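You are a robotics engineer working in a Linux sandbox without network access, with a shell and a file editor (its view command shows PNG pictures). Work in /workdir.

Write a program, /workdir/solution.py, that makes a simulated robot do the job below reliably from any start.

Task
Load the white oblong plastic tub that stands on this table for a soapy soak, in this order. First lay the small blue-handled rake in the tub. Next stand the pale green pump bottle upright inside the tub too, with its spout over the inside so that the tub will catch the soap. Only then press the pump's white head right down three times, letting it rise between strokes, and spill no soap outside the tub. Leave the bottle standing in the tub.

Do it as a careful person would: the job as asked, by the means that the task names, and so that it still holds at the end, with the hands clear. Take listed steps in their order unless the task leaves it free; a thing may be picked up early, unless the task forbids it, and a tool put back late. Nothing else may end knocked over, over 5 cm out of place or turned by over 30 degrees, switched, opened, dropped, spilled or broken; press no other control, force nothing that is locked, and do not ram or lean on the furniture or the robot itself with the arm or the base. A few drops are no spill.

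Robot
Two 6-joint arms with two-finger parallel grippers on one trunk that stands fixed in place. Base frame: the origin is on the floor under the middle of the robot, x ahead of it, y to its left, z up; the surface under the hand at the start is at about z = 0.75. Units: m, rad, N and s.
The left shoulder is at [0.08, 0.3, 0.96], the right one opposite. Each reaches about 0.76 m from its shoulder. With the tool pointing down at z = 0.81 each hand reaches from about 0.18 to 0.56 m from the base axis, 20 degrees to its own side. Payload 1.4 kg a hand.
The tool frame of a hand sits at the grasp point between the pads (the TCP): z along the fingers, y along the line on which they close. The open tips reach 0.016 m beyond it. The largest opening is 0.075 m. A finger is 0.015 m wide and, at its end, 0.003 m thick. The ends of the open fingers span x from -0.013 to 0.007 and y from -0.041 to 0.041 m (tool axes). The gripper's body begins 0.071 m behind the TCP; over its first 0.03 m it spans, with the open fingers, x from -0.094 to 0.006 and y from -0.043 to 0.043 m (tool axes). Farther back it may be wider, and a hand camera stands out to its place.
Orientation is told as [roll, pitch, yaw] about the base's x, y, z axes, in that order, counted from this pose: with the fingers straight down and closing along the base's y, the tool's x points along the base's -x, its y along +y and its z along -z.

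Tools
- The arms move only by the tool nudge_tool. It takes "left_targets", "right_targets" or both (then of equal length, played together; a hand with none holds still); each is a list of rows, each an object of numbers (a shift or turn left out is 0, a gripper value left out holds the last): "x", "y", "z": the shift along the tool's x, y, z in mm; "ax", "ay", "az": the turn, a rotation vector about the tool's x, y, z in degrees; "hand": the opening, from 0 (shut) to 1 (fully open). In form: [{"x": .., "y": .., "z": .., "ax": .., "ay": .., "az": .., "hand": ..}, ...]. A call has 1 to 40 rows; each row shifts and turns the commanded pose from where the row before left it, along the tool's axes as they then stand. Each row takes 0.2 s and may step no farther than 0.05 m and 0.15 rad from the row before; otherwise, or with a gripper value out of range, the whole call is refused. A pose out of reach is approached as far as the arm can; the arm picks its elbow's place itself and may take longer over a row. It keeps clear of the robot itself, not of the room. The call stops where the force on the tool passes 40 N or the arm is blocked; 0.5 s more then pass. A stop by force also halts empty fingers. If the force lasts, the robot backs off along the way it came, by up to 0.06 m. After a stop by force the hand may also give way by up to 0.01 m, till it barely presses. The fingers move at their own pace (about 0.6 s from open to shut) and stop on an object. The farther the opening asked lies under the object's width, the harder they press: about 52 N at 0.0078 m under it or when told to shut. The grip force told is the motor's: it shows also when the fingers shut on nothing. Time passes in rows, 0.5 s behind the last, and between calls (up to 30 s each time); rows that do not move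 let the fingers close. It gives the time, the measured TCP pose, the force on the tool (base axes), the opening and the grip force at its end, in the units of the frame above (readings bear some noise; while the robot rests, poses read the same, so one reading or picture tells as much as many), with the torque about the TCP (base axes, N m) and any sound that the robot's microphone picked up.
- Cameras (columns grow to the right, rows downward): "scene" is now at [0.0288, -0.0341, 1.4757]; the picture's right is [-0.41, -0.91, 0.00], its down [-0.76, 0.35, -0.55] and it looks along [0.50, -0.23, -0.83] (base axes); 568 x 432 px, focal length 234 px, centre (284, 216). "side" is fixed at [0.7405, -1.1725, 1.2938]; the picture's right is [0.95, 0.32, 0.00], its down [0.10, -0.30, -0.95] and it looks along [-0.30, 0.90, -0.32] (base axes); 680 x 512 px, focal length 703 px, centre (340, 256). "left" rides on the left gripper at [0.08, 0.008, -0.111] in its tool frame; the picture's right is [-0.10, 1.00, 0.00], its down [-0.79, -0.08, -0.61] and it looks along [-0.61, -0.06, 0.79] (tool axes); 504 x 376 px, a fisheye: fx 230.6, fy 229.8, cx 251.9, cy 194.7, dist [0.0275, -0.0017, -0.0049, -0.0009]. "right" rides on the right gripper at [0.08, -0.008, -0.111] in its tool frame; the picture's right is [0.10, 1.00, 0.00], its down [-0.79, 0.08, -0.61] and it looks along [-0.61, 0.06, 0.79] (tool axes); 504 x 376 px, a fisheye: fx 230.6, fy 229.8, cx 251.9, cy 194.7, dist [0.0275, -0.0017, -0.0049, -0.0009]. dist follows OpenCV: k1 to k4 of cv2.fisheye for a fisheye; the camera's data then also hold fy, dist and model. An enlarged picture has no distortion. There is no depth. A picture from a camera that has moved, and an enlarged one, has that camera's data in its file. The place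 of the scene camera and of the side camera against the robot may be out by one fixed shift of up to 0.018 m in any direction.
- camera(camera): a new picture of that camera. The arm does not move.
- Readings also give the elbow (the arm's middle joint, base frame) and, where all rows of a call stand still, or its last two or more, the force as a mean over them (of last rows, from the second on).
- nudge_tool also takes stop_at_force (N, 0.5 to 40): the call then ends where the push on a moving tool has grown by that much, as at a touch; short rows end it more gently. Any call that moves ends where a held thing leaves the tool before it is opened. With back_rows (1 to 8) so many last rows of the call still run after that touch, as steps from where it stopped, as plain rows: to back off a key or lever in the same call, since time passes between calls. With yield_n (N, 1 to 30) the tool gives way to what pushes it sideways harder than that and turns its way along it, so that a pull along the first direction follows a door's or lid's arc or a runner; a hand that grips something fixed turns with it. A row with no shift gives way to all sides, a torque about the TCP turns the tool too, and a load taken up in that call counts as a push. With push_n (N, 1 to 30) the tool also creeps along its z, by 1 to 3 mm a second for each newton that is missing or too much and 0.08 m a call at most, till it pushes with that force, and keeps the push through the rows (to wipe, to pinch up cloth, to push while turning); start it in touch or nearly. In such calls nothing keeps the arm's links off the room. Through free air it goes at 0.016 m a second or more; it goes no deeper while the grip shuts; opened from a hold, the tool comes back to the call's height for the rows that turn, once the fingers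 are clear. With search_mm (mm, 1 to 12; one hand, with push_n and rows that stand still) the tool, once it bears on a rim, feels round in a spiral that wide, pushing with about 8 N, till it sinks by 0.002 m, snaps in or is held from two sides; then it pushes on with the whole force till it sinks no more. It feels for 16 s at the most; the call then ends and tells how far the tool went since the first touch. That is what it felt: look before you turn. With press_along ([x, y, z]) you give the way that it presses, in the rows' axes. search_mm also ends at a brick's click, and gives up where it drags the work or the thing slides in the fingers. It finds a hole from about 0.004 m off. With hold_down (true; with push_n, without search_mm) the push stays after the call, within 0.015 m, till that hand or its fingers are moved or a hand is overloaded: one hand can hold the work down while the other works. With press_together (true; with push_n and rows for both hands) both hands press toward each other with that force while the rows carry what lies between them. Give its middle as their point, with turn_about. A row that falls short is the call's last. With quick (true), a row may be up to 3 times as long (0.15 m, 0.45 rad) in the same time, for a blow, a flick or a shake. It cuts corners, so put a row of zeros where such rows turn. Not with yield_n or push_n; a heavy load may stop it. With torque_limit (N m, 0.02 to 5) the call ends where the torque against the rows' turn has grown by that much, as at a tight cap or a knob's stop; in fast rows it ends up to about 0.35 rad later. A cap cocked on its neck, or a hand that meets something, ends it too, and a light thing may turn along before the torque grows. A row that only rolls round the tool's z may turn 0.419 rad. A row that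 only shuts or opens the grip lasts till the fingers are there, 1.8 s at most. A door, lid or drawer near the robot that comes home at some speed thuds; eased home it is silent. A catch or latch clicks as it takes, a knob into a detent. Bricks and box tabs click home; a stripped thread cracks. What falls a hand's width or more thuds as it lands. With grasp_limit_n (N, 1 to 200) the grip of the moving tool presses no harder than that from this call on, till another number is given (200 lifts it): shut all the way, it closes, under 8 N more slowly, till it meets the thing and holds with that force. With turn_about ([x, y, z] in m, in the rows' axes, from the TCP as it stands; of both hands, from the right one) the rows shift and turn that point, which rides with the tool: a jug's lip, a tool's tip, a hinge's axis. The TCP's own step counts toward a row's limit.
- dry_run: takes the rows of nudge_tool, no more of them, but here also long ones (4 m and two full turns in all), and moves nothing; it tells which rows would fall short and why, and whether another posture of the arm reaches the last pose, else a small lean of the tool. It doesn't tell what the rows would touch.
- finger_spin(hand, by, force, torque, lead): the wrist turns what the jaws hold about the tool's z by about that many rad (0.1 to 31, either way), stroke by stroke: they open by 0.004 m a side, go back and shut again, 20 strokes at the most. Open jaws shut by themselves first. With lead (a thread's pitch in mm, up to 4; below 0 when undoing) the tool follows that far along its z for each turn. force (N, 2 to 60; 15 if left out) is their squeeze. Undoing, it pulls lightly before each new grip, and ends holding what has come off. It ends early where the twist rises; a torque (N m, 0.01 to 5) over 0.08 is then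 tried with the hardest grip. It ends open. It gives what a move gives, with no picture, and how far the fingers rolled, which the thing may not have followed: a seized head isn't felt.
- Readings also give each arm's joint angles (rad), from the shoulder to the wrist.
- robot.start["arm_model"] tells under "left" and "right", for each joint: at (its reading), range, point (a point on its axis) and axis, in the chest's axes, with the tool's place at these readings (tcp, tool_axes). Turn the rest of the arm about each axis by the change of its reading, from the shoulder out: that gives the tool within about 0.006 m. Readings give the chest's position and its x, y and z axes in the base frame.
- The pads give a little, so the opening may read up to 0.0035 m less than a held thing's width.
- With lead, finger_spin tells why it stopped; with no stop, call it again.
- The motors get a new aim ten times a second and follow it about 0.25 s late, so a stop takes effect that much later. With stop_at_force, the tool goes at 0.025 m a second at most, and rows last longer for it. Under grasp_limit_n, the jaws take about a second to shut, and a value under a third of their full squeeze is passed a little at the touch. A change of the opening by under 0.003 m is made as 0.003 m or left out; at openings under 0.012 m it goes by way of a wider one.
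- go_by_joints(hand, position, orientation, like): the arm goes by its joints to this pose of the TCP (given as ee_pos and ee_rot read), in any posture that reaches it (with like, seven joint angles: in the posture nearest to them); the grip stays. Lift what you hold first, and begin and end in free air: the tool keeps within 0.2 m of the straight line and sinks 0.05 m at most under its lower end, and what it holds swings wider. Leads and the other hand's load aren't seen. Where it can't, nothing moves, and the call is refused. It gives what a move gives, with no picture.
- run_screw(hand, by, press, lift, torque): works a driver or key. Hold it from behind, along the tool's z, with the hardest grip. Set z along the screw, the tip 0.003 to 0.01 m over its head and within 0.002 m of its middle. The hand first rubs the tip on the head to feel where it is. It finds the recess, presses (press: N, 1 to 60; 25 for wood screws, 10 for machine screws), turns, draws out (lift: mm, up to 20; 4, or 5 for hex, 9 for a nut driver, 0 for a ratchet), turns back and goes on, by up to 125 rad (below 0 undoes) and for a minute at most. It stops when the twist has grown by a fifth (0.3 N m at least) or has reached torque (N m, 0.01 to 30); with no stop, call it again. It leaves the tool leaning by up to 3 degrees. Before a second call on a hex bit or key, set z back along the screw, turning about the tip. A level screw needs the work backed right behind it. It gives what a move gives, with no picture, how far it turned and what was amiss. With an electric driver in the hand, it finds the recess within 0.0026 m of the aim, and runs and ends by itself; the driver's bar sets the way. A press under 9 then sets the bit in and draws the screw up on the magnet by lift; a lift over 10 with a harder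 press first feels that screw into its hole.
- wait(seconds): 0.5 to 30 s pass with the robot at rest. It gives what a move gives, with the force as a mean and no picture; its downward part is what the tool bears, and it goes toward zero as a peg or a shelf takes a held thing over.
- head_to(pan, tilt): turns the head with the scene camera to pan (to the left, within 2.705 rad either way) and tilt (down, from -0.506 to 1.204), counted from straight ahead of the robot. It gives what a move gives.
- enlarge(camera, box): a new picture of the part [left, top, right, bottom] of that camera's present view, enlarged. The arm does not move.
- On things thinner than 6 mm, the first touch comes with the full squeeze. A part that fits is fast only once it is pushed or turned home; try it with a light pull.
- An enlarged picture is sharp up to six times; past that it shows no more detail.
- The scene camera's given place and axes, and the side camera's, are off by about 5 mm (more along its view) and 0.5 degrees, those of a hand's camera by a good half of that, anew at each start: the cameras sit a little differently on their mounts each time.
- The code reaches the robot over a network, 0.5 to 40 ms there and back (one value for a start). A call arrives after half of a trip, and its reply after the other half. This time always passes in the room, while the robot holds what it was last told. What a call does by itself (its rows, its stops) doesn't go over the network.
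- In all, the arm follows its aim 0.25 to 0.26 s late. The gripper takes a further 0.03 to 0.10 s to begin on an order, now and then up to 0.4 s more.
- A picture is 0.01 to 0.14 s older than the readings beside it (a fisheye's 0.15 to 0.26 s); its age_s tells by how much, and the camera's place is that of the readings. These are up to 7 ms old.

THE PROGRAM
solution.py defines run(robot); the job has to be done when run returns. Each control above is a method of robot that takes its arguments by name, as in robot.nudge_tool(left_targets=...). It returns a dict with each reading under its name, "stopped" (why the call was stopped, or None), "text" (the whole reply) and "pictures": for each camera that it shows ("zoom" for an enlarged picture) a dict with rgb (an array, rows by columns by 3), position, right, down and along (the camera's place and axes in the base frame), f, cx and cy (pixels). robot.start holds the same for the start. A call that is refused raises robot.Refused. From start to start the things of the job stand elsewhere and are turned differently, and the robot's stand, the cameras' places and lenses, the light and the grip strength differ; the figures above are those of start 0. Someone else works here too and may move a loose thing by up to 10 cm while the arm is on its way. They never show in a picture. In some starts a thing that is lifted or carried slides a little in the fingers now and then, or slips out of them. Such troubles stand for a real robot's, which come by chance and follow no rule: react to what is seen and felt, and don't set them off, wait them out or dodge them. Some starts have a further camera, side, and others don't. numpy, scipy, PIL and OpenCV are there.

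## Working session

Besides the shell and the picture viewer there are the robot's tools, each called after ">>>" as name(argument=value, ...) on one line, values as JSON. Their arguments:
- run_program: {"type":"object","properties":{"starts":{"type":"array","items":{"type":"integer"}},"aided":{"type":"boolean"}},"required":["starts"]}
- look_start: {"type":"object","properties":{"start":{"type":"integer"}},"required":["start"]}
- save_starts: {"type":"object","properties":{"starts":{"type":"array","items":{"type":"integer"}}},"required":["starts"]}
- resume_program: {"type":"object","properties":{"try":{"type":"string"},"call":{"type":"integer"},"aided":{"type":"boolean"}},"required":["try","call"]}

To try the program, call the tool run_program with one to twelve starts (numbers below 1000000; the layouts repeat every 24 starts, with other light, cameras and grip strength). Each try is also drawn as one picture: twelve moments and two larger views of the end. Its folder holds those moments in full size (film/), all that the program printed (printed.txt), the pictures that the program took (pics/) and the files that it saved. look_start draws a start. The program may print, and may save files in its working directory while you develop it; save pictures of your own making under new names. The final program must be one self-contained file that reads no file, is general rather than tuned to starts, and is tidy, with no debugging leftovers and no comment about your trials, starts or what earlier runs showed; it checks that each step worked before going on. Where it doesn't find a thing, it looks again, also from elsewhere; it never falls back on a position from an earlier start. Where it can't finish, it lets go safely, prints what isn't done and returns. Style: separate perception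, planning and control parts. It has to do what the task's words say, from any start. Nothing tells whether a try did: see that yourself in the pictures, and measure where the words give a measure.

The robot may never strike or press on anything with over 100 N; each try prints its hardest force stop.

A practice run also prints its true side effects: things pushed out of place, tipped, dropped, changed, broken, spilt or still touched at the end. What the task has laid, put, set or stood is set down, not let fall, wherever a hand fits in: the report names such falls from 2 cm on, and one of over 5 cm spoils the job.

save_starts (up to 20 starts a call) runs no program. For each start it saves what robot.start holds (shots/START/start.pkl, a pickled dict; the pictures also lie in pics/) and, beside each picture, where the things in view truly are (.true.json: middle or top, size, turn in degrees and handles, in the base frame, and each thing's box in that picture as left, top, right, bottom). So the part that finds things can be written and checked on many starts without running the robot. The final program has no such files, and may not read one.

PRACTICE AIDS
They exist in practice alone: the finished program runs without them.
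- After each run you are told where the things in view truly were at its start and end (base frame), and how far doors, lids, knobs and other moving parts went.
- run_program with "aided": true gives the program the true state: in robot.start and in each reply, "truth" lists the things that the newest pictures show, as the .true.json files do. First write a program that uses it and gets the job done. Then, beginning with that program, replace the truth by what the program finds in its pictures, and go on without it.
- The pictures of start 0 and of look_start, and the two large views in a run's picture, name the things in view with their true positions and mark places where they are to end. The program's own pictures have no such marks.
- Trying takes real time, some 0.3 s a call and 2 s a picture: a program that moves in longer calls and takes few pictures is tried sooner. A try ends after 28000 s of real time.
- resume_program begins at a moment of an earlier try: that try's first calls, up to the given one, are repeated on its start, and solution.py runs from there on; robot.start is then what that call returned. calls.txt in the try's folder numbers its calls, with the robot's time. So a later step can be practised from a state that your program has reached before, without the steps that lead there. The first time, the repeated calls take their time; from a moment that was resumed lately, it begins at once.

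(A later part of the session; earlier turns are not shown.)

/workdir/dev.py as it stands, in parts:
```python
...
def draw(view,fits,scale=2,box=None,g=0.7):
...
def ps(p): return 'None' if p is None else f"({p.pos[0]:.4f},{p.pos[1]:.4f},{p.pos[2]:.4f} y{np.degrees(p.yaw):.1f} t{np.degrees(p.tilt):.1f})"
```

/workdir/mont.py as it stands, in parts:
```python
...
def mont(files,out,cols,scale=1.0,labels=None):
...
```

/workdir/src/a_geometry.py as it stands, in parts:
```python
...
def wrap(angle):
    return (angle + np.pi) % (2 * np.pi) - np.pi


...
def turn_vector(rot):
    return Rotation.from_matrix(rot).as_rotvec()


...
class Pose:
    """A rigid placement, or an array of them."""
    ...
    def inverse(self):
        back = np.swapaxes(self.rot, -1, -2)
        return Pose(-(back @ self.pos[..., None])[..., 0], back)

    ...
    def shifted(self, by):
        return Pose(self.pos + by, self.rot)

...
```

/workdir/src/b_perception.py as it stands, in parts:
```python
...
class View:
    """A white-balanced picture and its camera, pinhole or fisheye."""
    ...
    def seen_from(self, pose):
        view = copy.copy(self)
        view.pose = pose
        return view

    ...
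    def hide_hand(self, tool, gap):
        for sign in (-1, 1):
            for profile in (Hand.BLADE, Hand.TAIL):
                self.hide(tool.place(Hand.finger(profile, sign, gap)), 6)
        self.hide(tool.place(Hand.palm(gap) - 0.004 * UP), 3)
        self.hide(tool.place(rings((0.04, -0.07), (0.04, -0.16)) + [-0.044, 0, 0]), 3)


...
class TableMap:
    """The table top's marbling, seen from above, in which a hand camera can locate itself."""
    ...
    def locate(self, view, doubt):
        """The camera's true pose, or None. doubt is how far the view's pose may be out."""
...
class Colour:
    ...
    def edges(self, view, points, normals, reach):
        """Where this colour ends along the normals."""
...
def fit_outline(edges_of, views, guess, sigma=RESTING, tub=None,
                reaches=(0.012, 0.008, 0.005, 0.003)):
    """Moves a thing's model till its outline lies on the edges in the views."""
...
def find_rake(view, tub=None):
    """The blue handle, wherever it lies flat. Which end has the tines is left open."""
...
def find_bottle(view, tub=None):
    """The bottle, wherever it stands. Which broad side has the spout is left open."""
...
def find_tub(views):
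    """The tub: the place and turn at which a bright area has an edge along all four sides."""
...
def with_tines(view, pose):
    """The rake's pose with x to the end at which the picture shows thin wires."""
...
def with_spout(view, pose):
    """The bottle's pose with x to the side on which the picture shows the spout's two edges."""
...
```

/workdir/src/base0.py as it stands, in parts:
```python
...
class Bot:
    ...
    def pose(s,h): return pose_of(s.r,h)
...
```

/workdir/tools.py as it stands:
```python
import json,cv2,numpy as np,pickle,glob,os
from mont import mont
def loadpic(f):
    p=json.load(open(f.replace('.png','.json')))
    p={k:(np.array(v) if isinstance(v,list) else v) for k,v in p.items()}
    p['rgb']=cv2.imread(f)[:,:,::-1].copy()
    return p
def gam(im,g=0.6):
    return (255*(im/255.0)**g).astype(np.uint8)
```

View /workdir/start0/pics/000_side.png

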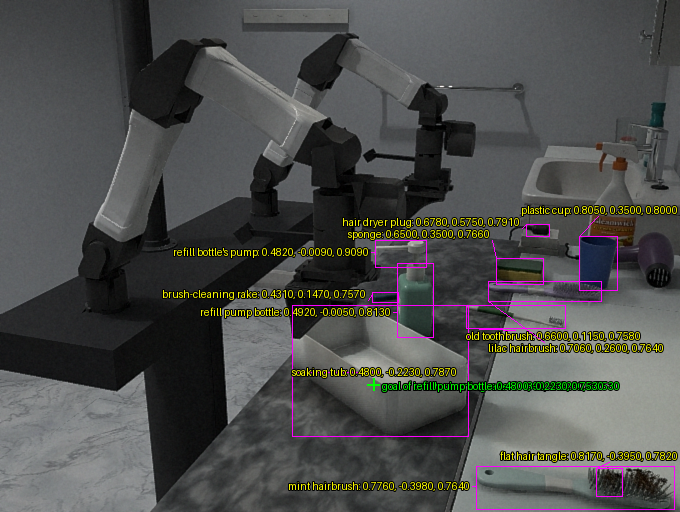

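```bash
cd /workdir; cat > t4.py <<'E'
from dev import *
import time
def tool_of(r,side): return Pose(r[side+'_ee_pos'],Rotation.from_euler('xyz',r[side+'_ee_rot']).as_matrix()@FINGERS_DOWN)
ims=[]
for st in (1,5,8):
    L=pickle.load(open(f'runs/005_start{st}/log.pkl','rb'));D={l['tag']:l for l in L}
    V={k:View(D[k]['pic']) for k in('mapL','mapR','bottle','rake','tub','full')};T=D['full']['truth']
    f=find_tub([V['mapL'],V['mapR']]);f=fit_outline(tub_edges,[V['tub']],f.pose,RESTING+[0,0,0.02,0,0,0])
    dz=f.pose.pos[2]-0.75
    V={k:v.seen_from(v.pose.shifted(-dz*UP)) for k,v in V.items()}
    tub=fit_outline(tub_edges,[V['tub']],f.pose.shifted(-dz*UP)).pose
    bot=with_spout(V['bottle'],find_bottle(V['bottle']).pose);rake=with_tines(V['rake'],find_rake(V['rake']).pose)
    t=time.time();M=TableMap([V['full'],V['mapL'],V['mapR']]);print('map',time.time()-t,ps(tub),ps(bot),ps(rake))
    corr={}
    for l in L:
        if l['tag'] not in('start','pose'): continue
        s=l['cam'];v=View(l['pic']);tool=tool_of(l['read'],s);v.hide_hand(tool,l['read'][s+'_finger_gap'])
        mount=tool.inverse()@v.pose
        dp,dR=corr.get(s,(np.zeros(3),np.eye(3)))
        g=Pose(tool.pos+dp,tool.rot@dR)
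        t=time.time();p=M.locate(v.seen_from(g@mount),0.03 if s not in corr else 0.015);t=time.time()-t
        if p is None: print(s,tool.pos.round(2),'FAIL',getattr(M,'debug',None));continue
        real=p@mount.inverse();corr[s]=(real.pos-tool.pos,tool.rot.T@real.rot)
        v=v.seen_from(p);o=''
        fs=[]
        for nm,e,P,sg in(('T',tub_edges,tub,RESTING),('B',bottle_edges,bot,RESTING),('R',rake_edges,rake,RESTING)):
            f=fit_outline(e,[v],P,sg,tub=tub if nm!='T' else None);fs.append(f)
            if len(f.edges.points)>15:o+=f" {nm}{((f.pose.pos-P.pos)[:2]*1000).round(1)},{np.degrees(wrap(f.pose.yaw-P.yaw)):.1f} {f.share:.2f}/{len(f.edges.points)}"
        print(s[0],tool.pos.round(2),(corr[s][0]*1000).round(0),np.degrees(turn_vector(corr[s][1])).round(1),M.debug[0],M.debug[1],f'{t:.2f}',o)
        if st==1: ims.append(draw(v,fs,1))
mont(ims[2:8]+ims[17:23],'v/a.png',3)
E
python t4.py
```

```text
map 0.2041015625 (0.4343,-0.1507,0.7500 y56.4 t0.0) (0.4812,0.0727,0.7500 y82.9 t0.0) (0.3357,0.2239,0.7500 y-23.4 t0.0)
l [0.4  0.3  0.89] [-15.  19.   4.] [-0.5  0.8 -1.4] 384 414 0.51  T[-1.2  2.9],-0.6 1.00/59 B[ 0.2 -1.3],2.0 0.96/112 R[-0.1  0. ],-0.4 1.00/94
r [ 0.4  -0.3   0.88] [-6. 12.  4.] [-0.6 -1.3 -3.9] 287 315 0.53  T[-0.3  0.2],0.0 0.97/118 B[-0.3  3.5],0.9 0.99/83
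l [0.36 0.25 0.97] [-16.  20.   6.] [-0.7  0.3 -1.6] 451 493 0.58  T[2.7 0.3],-0.6 0.95/120 B[ 0.2 -1.3],0.4 0.92/65 R[0.3 0.4],0.2 1.00/94
l [0.36 0.25 0.89] [-15.  19.   7.] [-0.8  0.8 -1.5] 419 475 0.52  T[2. 1.],-0.1 0.89/87 B[ 0.5 -1.7],-1.3 0.97/60 R[-0.3  0.3],-0.2 1.00/93
l [0.36 0.25 0.88] [-11.  25.   4.] [ 1.   0.6 -2.4] 174 201 0.35  R[-0.3  0.4],0.1 1.00/95
l [0.36 0.25 0.88] [-12.  13.   3.] [-1.2 -0.7 -0.3] 200 239 0.40  B[1.1 2.2],1.0 0.76/23 R[0.2 0.4],-0.2 1.00/96
l [0.36 0.25 0.97] [-18.  19.  -1.] [-1.3  0.8 -1.7] 364 405 0.49  T[0.9 1.1],-0.8 0.77/88 B[-0.1 -0.8],1.5 0.89/107 R[-0.6  0.6],-0.3 1.00/58
l [0.36 0.1  0.97] [-10.  22.   2.] [-0.8  0.6 -1.9] 362 395 0.51  T[2.4 0.9],0.4 1.00/69 B[-0.7  0.1],-0.3 0.84/109 R[-0.   0.8],-0.3 1.00/95
l [0.42 0.05 0.97] [-14.  23.  -1.] [-1.   2.  -1.3] 216 246 0.49  T[1.7 0.6],-0.0 0.96/141 B[-0.5 -0.3],-0.3 0.88/109
l [ 0.45 -0.05  0.98] [-13.  23.  -4.] [-2.2  3.2 -1.2] 42 71 0.32  T[1.  0.1],0.0 0.93/160 B[0.9 0.3],0.2 0.83/69
left [ 0.42 -0.1   0.98] FAIL (np.int64(25), 60)
l [ 0.4  -0.    0.98] [-13.  15.  -2.] [-1.8 -0.6 -0.1] 225 288 0.51  T[0.1 0.3],-0.1 0.88/111 B[-0.4  0. ],0.2 0.95/108 R[-0.3  1. ],-1.6 0.91/95
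l [0.36 0.05 0.98] [-11.  24.  -1.] [-0.3  1.  -2.2] 151 164 0.38  T[1.4 0.1],0.3 0.84/116 B[-1.   0.6],2.0 0.96/104
r [ 0.36 -0.25  0.97] [-7. 11.  5.] [-0.8 -1.3 -3.8] 340 364 0.53  T[ 0.6 -0.4],-0.2 0.94/129 B[-1.1  0.8],-1.1 0.97/99 R[-0.3  2.4],-2.9 0.98/92
r [ 0.36 -0.25  0.9 ] [-7. 12.  5.] [-0.8 -1.2 -3.9] 369 403 0.52  T[ 0.1 -0.1],0.2 0.96/112 B[-0.1  3.1],-0.7 0.98/94 R[-1.  4.],-2.9 0.97/67
r [ 0.36 -0.25  0.9 ] [-4. 15.  5.] [ 1.  -0.9 -3.6] 60 87 0.34  T[ 0.1 -0. ],0.1 0.94/104
r [ 0.36 -0.25  0.9 ] [-9. 16.  4.] [-0.9  0.2 -4.7] 58 84 0.34  T[1.  0.6],0.3 0.60/102
r [ 0.36 -0.25  0.97] [-11.  11.   6.] [-1.1 -1.1 -3.4] 188 225 0.44  T[ 0.3 -0.3],-0.1 0.80/160 B[0.3 2.7],-0.5 0.98/96
r [ 0.36 -0.1   0.97] [-6. 13.  5.] [-0.3 -1.7 -3.6] 175 234 0.46  T[ 0.9 -0.3],-0.1 0.99/135 B[0.1 0.8],0.3 0.96/99 R[0.9 1.8],-0.4 0.99/81
r [ 0.42 -0.05  0.98] [-9. 13.  6.] [-0.6 -0.8 -3.9] 151 180 0.42  T[0.9 0.2],-0.3 0.98/84 B[-0.4  0.6],1.1 0.98/113 R[-0.9  1.4],-1.1 0.97/92
r [0.45 0.05 0.98] [-14.  11.   4.] [-0.7 -0.8 -3.9] 168 202 0.36  T[0.8 0.3],0.6 0.94/32 B[-0.8  0.4],0.7 0.94/109 R[-1.   0.6],-1.3 0.98/92
r [0.42 0.1  0.97] [-13.  11.   0.] [-0.8  0.2 -3.9] 196 225 0.36  B[-2.5 -0.4],1.3 1.00/62 R[-0.5  0.1],-0.7 1.00/94
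r [0.4  0.   0.98] [-16.  19.   5.] [-1.6 -0.1 -4.2] 264 317 0.45  T[1.9 0.7],0.3 0.96/149 B[-0.2  0.3],0.1 0.98/111 R[-0.3  0.6],-0.3 0.96/57
r [ 0.36 -0.05  0.98] [-6. 19.  7.] [ 1.  -0.  -4.2] 157 171 0.37  T[1.1 1. ],0.0 1.00/48 B[-0.3  0.9],1.5 0.97/117 R[-1.7  3.7],-6.4 0.76/88
map 0.16050148010253906 (0.4584,-0.2298,0.7500 y94.8 t0.0) (0.4274,0.0639,0.7500 y-23.5 t0.0) (0.4496,0.2213,0.7500 y87.2 t0.0)
l [0.4  0.3  0.89] [ 3. 12.  3.] [-0.5  2.2  1.9] 396 421 0.46  T[-9.4  0.8],-3.9 0.84/31 B[ 0.3 -1.4],-0.6 1.00/109 R[ 0.7 -1.3],-0.2 0.99/73
r [ 0.4  -0.3   0.88] [-5.  5.  2.] [-1.3 -0.9  5.9] 273 325 0.44  T[-0.1  0.5],0.0 1.00/93 B[-0.   4.8],0.6 1.00/68
l [0.36 0.25 0.97] [ 3. 15.  4.] [-0.9  1.8  1.8] 447 488 0.51  T[ 0.8 -2.3],-0.0 0.91/122 B[ 0.3 -0.8],0.4 1.00/113 R[ 0.4 -0.1],0.0 1.00/95
l [0.36 0.25 0.88] [ 2. 15.  4.] [-1.   2.3  1.8] 416 447 0.46  T[-0.3 -2.3],0.5 0.94/67 B[ 0.3 -1.1],-0.2 0.98/111 R[ 0.2 -0.8],-0.0 1.00/71
l [0.36 0.25 0.88] [ 2. 17.  2.] [2.  1.5 0.9] 182 210 0.30  B[ 3.  -2.2],7.6 0.64/16 R[-0.3 -1.5],-1.9 0.97/39
l [0.36 0.25 0.88] [ 2. 13.  1.] [-2.8  0.1  2.9] 185 222 0.31  B[1.3 0.1],-1.8 0.72/19 R[ 0.6 -0.1],0.0 1.00/95
l [0.36 0.25 0.97] [ 0. 14. -4.] [-0.8  2.6  1.4] 343 388 0.41  T[-0.  -1.5],-1.0 0.87/83 B[ 0.9 -1.2],1.2 1.00/113 R[ 0.3 -0.4],0.1 1.00/95
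l [0.36 0.1  0.97] [ 3. 18.  0.] [-1.   1.8  1.2] 349 374 0.47  T[-5.7  0.3],5.0 0.84/44 B[-0.1 -0.5],-0.0 0.99/115 R[0.5 0. ],-0.0 1.00/95
l [0.42 0.05 0.98] [ 2. 17. -4.] [-0.4  3.4  2. ] 212 239 0.48  T[1.2 0.1],0.1 0.99/95 B[0.3 0.2],0.0 1.00/115 R[0.6 0.9],0.2 0.94/47
l [ 0.45 -0.05  0.98] [-1. 19. -8.] [-0.3  3.2  2.1] 124 154 0.38  T[-0.6 -0.5],-0.3 1.00/136
l [ 0.42 -0.1   0.97] [  2.  20. -12.] [-0.1  4.3  2.1] 93 135 0.33  T[ 0.7 -0.5],-0.1 0.89/160
l [ 0.4  -0.    0.98] [-1. 15. -3.] [-2.2  0.3  3.6] 270 309 0.44  T[ 0.6 -0. ],0.1 0.79/103 B[-0.2  0.3],0.1 1.00/107 R[0.5 2. ],-0.2 0.99/83
l [0.36 0.05 0.98] [ 0. 16. -4.] [1.4 1.6 1. ] 146 164 0.41  T[ 1.1 -0.8],-0.1 0.95/64 B[-0.8  0.5],0.2 1.00/104
r [ 0.36 -0.25  0.97] [-5.  5.  2.] [-1.3 -1.1  6.1] 372 397 0.53  T[-0.3  0.3],0.1 0.97/115 B[0.1 3.1],0.3 0.88/113 R[0. 8.],-4.1 0.65/68
r [ 0.36 -0.25  0.9 ] [-6.  6.  4.] [-1.2 -0.5  6. ] 373 396 0.51  T[-0.5  0.3],-0.0 0.99/71 B[0.1 3. ],0.2 0.91/110 R[-2.4 -0.1],-4.3 0.57/63
r [ 0.36 -0.25  0.9 ] [-5.  9.  3.] [-0.1 -1.3  6.9] 76 105 0.34  T[ 1.4 -0.2],0.2 0.98/124
r [ 0.36 -0.25  0.9 ] [-5.  5.  4.] [-0.5  1.4  5.2] 85 106 0.33  T[0.4 0.2],0.0 0.95/113
r [ 0.36 -0.25  0.97] [-7.  5.  3.] [-0.5 -0.4  6.5] 155 178 0.39  T[-0.7 -0.3],0.0 0.94/160 B[0.6 3.6],0.6 0.92/108 R[2.8 4. ],-7.8 0.68/19
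r [ 0.36 -0.1   0.97] [-2.  8.  1.] [-0.4 -1.3  6.2] 250 292 0.50  T[0.5 0.4],0.2 0.91/137 B[0.  1.6],-0.3 0.96/45
r [ 0.42 -0.05  0.98] [-5.  4.  2.] [-0.3  0.1  5.7] 192 224 0.40  T[-0.8  0.4],-0.0 0.90/67 B[-0.6  1.2],0.6 0.94/115 R[ 0.2 -0.7],-0.0 0.83/75
r [0.45 0.05 0.98] [-4.  3.  2.] [ 0.1 -0.3  5.4] 146 176 0.36  B[-1.  0.],-0.7 0.99/74 R[0.4 0.5],-0.2 1.00/79
r [0.42 0.1  0.97] [-3.  2. -1.] [0.1 0.5 5.2] 189 205 0.35  B[-1.4 -0.4],-0.0 1.00/46 R[0.2 0.2],-0.3 1.00/81
r [0.4  0.   0.98] [-3.  9.  2.] [-0.5  0.3  4.9] 273 334 0.52  T[ 0.4 -1.3],0.1 0.92/131 B[-0.1  0.5],0.2 1.00/112 R[ 0.6 -0. ],-0.3 1.00/89
r [ 0.36 -0.05  0.98] [-5. 11.  4.] [ 0.7 -0.9  5.8] 188 211 0.41  T[1.2 0.3],0.2 0.97/32 B[-0.3  1.6],1.4 0.97/103 R[0. 0.],0.0 0.00/23
map 0.20396828651428223 (0.5153,-0.1843,0.7500 y160.2 t0.0) (0.5394,0.0433,0.7500 y-149.4 t0.0) (0.3942,0.0356,0.7500 y-173.2 t0.0)
l [0.4  0.3  0.88] [-5. -7.  4.] [-1.9 -1.4  4. ] 418 441 0.57  T[0.9 0.4],-1.7 0.97/95 B[ 1.  -2.5],-0.9 0.82/60 R[ 0.8 -0.8],-1.0 0.98/94
r [ 0.4  -0.3   0.88] [ 1. -9. -4.] [-1.   2.1  4.6] 249 278 0.49  T[0.6 0.3],0.3 0.96/73 B[0.3 3.5],-2.3 1.00/105 R[1.1 2.2],1.3 0.90/92
l [0.36 0.25 0.97] [-5. -6.  4.] [-1.9 -1.9  3.7] 401 423 0.56  T[ 0.8 -0.8],-0.4 0.93/160 B[-1.7 -1.4],2.5 0.72/23 R[ 1.  -1.4],-2.6 0.96/93
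l [0.36 0.25 0.88] [-5. -7.  4.] [-1.9 -1.6  3.8] 382 398 0.50  T[ 0.5 -0.4],-1.0 0.92/134 R[ 1.7 -1.6],-4.6 0.77/92
l [0.36 0.25 0.88] [-0. -6.  6.] [-2.   1.2  3.6] 220 233 0.32  R[-1.8  2.1],-1.8 0.93/43
l [0.36 0.25 0.88] [ -4. -10.   4.] [ 0.7 -1.9  4.4] 231 252 0.37  B[ 1.2 -0.6],-0.6 0.96/27
l [0.36 0.25 0.97] [-8. -8.  5.] [-1.9 -1.4  2.9] 417 434 0.49  T[ 0.5 -0.5],-0.5 0.95/132 B[ 1.5 -2.1],-0.7 0.91/107 R[ 2.7 -2.7],-5.0 0.74/89
l [0.36 0.1  0.97] [-2. -8.  3.] [-2.5 -1.3  3.2] 348 372 0.53  B[ 0.2 -0.4],-2.6 0.94/65 R[ 0.8 -0.4],-0.6 1.00/94
l [0.42 0.05 0.98] [-5. -7.  4.] [-2.1 -0.8  4. ] 217 259 0.49  T[0.9 0.2],0.0 0.97/128 B[-0.4  0.1],-1.3 0.99/110 R[0.7 0.1],-0.4 1.00/95
l [ 0.45 -0.05  0.98] [-5. -8.  3.] [-2.4 -0.6  4. ] 77 94 0.32  T[0.8 0.1],0.0 0.98/160 B[0.4 0.4],-0.3 0.98/62
l [ 0.42 -0.1   0.97] [-4. -7. -1.] [-2.1  0.1  4. ] 88 105 0.31  T[1.  0.1],-0.0 0.93/153 B[-2.5  0.7],-3.1 0.68/17
l [0.4  0.   0.98] [ -7. -15.   2.] [-0.2 -2.7  4. ] 311 364 0.47  T[0.8 0.1],0.1 1.00/160 B[0.6 0.4],-2.7 0.97/108 R[1.6 0.3],0.1 1.00/92
l [0.36 0.05 0.98] [-0. -7.  3.] [-2.2  1.1  3.9] 108 142 0.40  T[2.7 0.5],-0.3 0.94/126 B[-1.7  2.2],-0.9 0.82/80 R[0.3 0.2],-0.1 1.00/96
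r [ 0.36 -0.25  0.97] [  2. -12.  -3.] [-0.5  2.   4.8] 247 277 0.58  T[ 0.4 -0.8],-0.1 1.00/90 B[0.1 2. ],-3.6 0.98/110 R[1.4 1.5],1.4 0.99/92
r [ 0.36 -0.25  0.9 ] [  1. -11.  -2.] [-0.5  2.4  4.8] 264 294 0.47  T[0.9 0.1],0.0 0.90/72 B[0.7 2.7],-3.4 1.00/113 R[1.7 2.1],3.5 0.78/90
r [ 0.36 -0.25  0.9 ] [ -5. -11.  -5.] [-2.1  0.   5.1] 134 146 0.32  T[1.6 0.2],-0.2 0.92/100
r [ 0.36 -0.25  0.9 ] [ -0. -13.  -5.] [2.1 1.3 3.8] 108 135 0.31  T[ 0.4 -0.4],-0.2 1.00/89
r [ 0.36 -0.25  0.97] [  2. -12.  -7.] [-0.1  2.9  5.2] 279 312 0.45  T[-0.2 -1.1],-0.1 1.00/146 B[1.4 3.1],-1.8 1.00/112 R[-1.1  1.6],-0.1 0.93/72
r [ 0.36 -0.1   0.97] [  2. -16.  -4.] [-0.4  1.5  5.3] 254 300 0.53  T[ 0.7 -0.7],-0.1 0.97/118 B[0.3 0.8],-3.6 0.95/64 R[1.9 0.6],-0.9 1.00/36
r [ 0.42 -0.05  0.98] [ -1. -15.  -8.] [-0.2  2.7  4.6] 199 228 0.50  T[-0.1 -0.1],-0.1 0.85/138 B[-0.2  1.2],-0.2 0.95/106 R[0.6 1. ],0.5 0.99/94
r [0.45 0.05 0.98] [  2. -15.  -9.] [-0.2  2.8  4.3] 271 290 0.41  T[ 2.4 -0.5],-0.2 0.94/47 B[0.2 0.2],-2.6 0.94/116 R[-0.1 -0.4],0.1 0.96/27
r [0.42 0.1  0.98] [  4. -18. -17.] [0.1 4.3 4.3] 254 273 0.42  B[0.3 0.1],-1.7 0.98/99
r [0.4  0.   0.98] [  3. -15.  -6.] [1.8 1.6 3. ] 343 382 0.53  T[ 0.7 -0.8],0.2 0.96/127 B[ 0.3 -0.2],-0.3 1.00/87 R[ 0.8 -0. ],-0.3 1.00/93
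r [ 0.36 -0.05  0.98] [ -6. -14.  -6.] [-1.9  0.8  5.6] 143 162 0.41  T[ 0.9 -0.3],0.0 1.00/40 B[-0.2  1.2],-3.1 1.00/107 R[0.4 0.8],0.1 0.99/95
```

```bash
cd /workdir; cat > t5.py <<'E'
from dev import *
ims=[]
for st in (1,5,8):
    L=pickle.load(open(f'runs/005_start{st}/log.pkl','rb'));D={l['tag']:l for l in L}
    V={k:View(D[k]['pic']) for k in('mapL','mapR','full')}
    M=TableMap([V['full'],V['mapL'],V['mapR']])
    g=M.grey[::-1,::-1];t=M.tint[::-1,::-1]
    ims.append(cv2.cvtColor(gam(np.clip(g,0,255),0.7),cv2.COLOR_GRAY2BGR));ims.append(cv2.cvtColor(np.clip(t*400,0,255).astype(np.uint8),cv2.COLOR_GRAY2BGR))
    print(st,cv2.blur(M.grey,(15,15))[::12,440].round(0))
mont(ims,'v/a.png',2,0.9)
E
python t5.py
```

```text
1 [ 28.  41.  68.  68.  68.  76.  56.  52.  63.  55.  53.  44.  48.  63.
  54.  52.  58.  48.  47.  51.  54.  52.  59.  69. 115. 137. 133. 140.
 142. 141.]
5 [ 32.  29.  57.  71.  72.  80.  74.  52.  47.  56.  49.  54.  59.  63.
  54.  64.  69.  80.  88.  85.  60.  62.  63.  53.  68. 113. 127. 131.
 130. 130.]
8 [ 34.  32.  66.  93.  92.  90. 109. 106.  96.  64.  54.  50.  62.  66.
  68.  69.  69.  55.  62.  58.  60.  97. 138. 107. 107. 112. 123. 133.
 145. 159.]
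```

View /workdir/v/a.png

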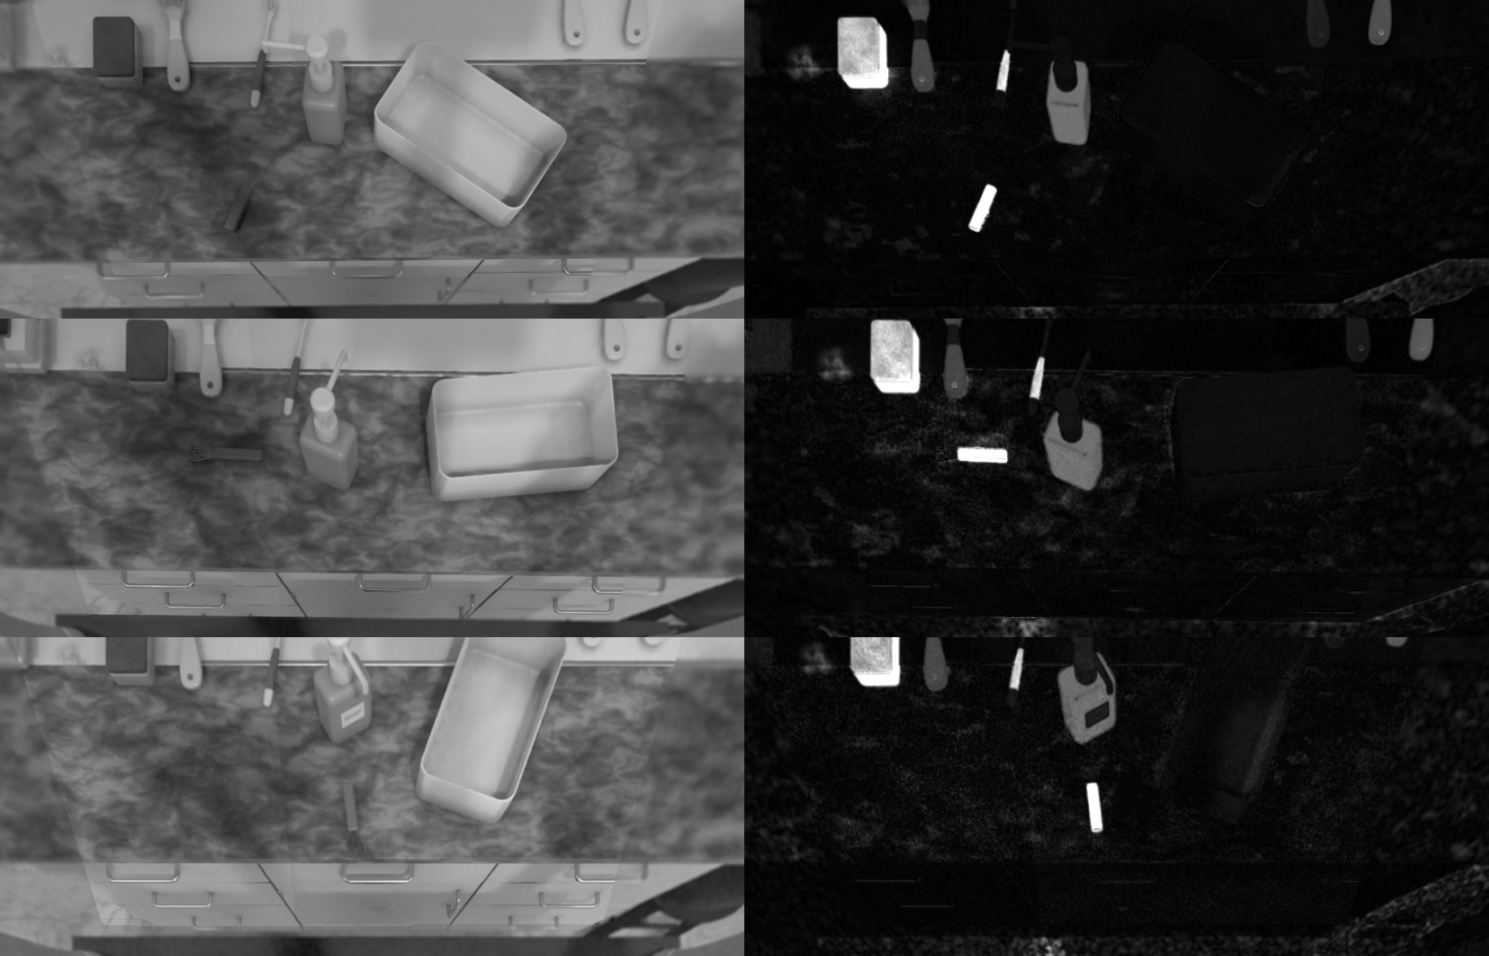

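```bash
cd /workdir; cat > t5.py <<'E'
from dev import *
ims=[]
for st in (1,5,8):
    L=pickle.load(open(f'runs/005_start{st}/log.pkl','rb'));D={l['tag']:l for l in L}
    V={k:View(D[k]['pic']) for k in('mapL','mapR','full')}
    M=TableMap([V['full'],V['mapL'],V['mapR']])
    sm=cv2.GaussianBlur(M.marbling,(0,0),1.5)
    side=np.abs(np.gradient(sm,axis=1))[:,200:700]
    r=np.percentile(side,40,axis=1)
    print(st,(r[::4]*1e4).round(0).astype(int))
    ok=r>0.5*np.percentile(r,70)
    print(M.points[np.flatnonzero(np.diff(ok.astype(int))),0,0].round(3))
    rows=ok
    g=cv2.GaussianBlur(M.grey,(0,0),2);t=cv2.GaussianBlur(M.tint,(0,0),2)
    lev=np.median(g[rows][:,200:700]);print(lev,np.percentile(g,95))
    bare=rows[:,None]&(t<0.15)&(g<1.65*lev)
    im=cv2.cvtColor(gam(np.clip(M.grey,0,255),0.7),cv2.COLOR_GRAY2BGR);im[~bare,2]=200
    ims.append(im[::-1,::-1])
mont(ims,'v/a.png',1,0.9)
E
python t5.py
```

```text
1 [ 19  15  17  22  19  14  14  12   9  11   9  12  13  12  14  20  32  54
  58  72  69  68  57  70  67  67  67  78  66  73  67  68  79  71  74  59
  79  63  55  47  65  54  52  53  52  40  39  29  32  30  32  36  36  38
  35  34  36  36  47  47  51  63  80  74  77  74  82 104  84  75  55  33
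  27  19  16  12  15  12  10  10   8   8   8   6   6   5   6   6   7]
[0.245 0.428 0.429 0.431 0.435 0.443 0.449 0.581]
56.623974 141.00493
5 [24 20 19 20 21 22 17 16 15 12 10 11 11 16 17 14 16 20 31 43 66 59 77 66
 57 63 58 64 65 61 60 64 70 51 82 69 67 57 75 66 52 38 43 39 50 50 51 59
 43 44 34 34 41 44 37 43 39 39 42 37 42 39 42 40 36 45 43 49 48 48 47 37
 61 57 39 21 10 10 10 10  8  9  8  9 10  7  8  8  9]
[0.255 0.599]
57.38586 152.6517
8 [32 27 34 30 38 35 33 24 16 17 15 18 14 14 13 12 12 14 13 16 16 13 17 14
 12 16 35 51 71 72 75 63 58 69 71 64 65 70 64 64 71 59 70 64 63 57 73 66
 57 42 56 62 50 51 61 47 53 53 49 50 47 67 57 57 58 50 61 60 55 78 66 66
 71 77 79 69 84 96 88 78 72 42 33 27 22 24 22 20 24]
[0.15  0.159 0.164 0.168 0.18  0.185 0.186 0.303 0.642]
66.302055 148.8861
```

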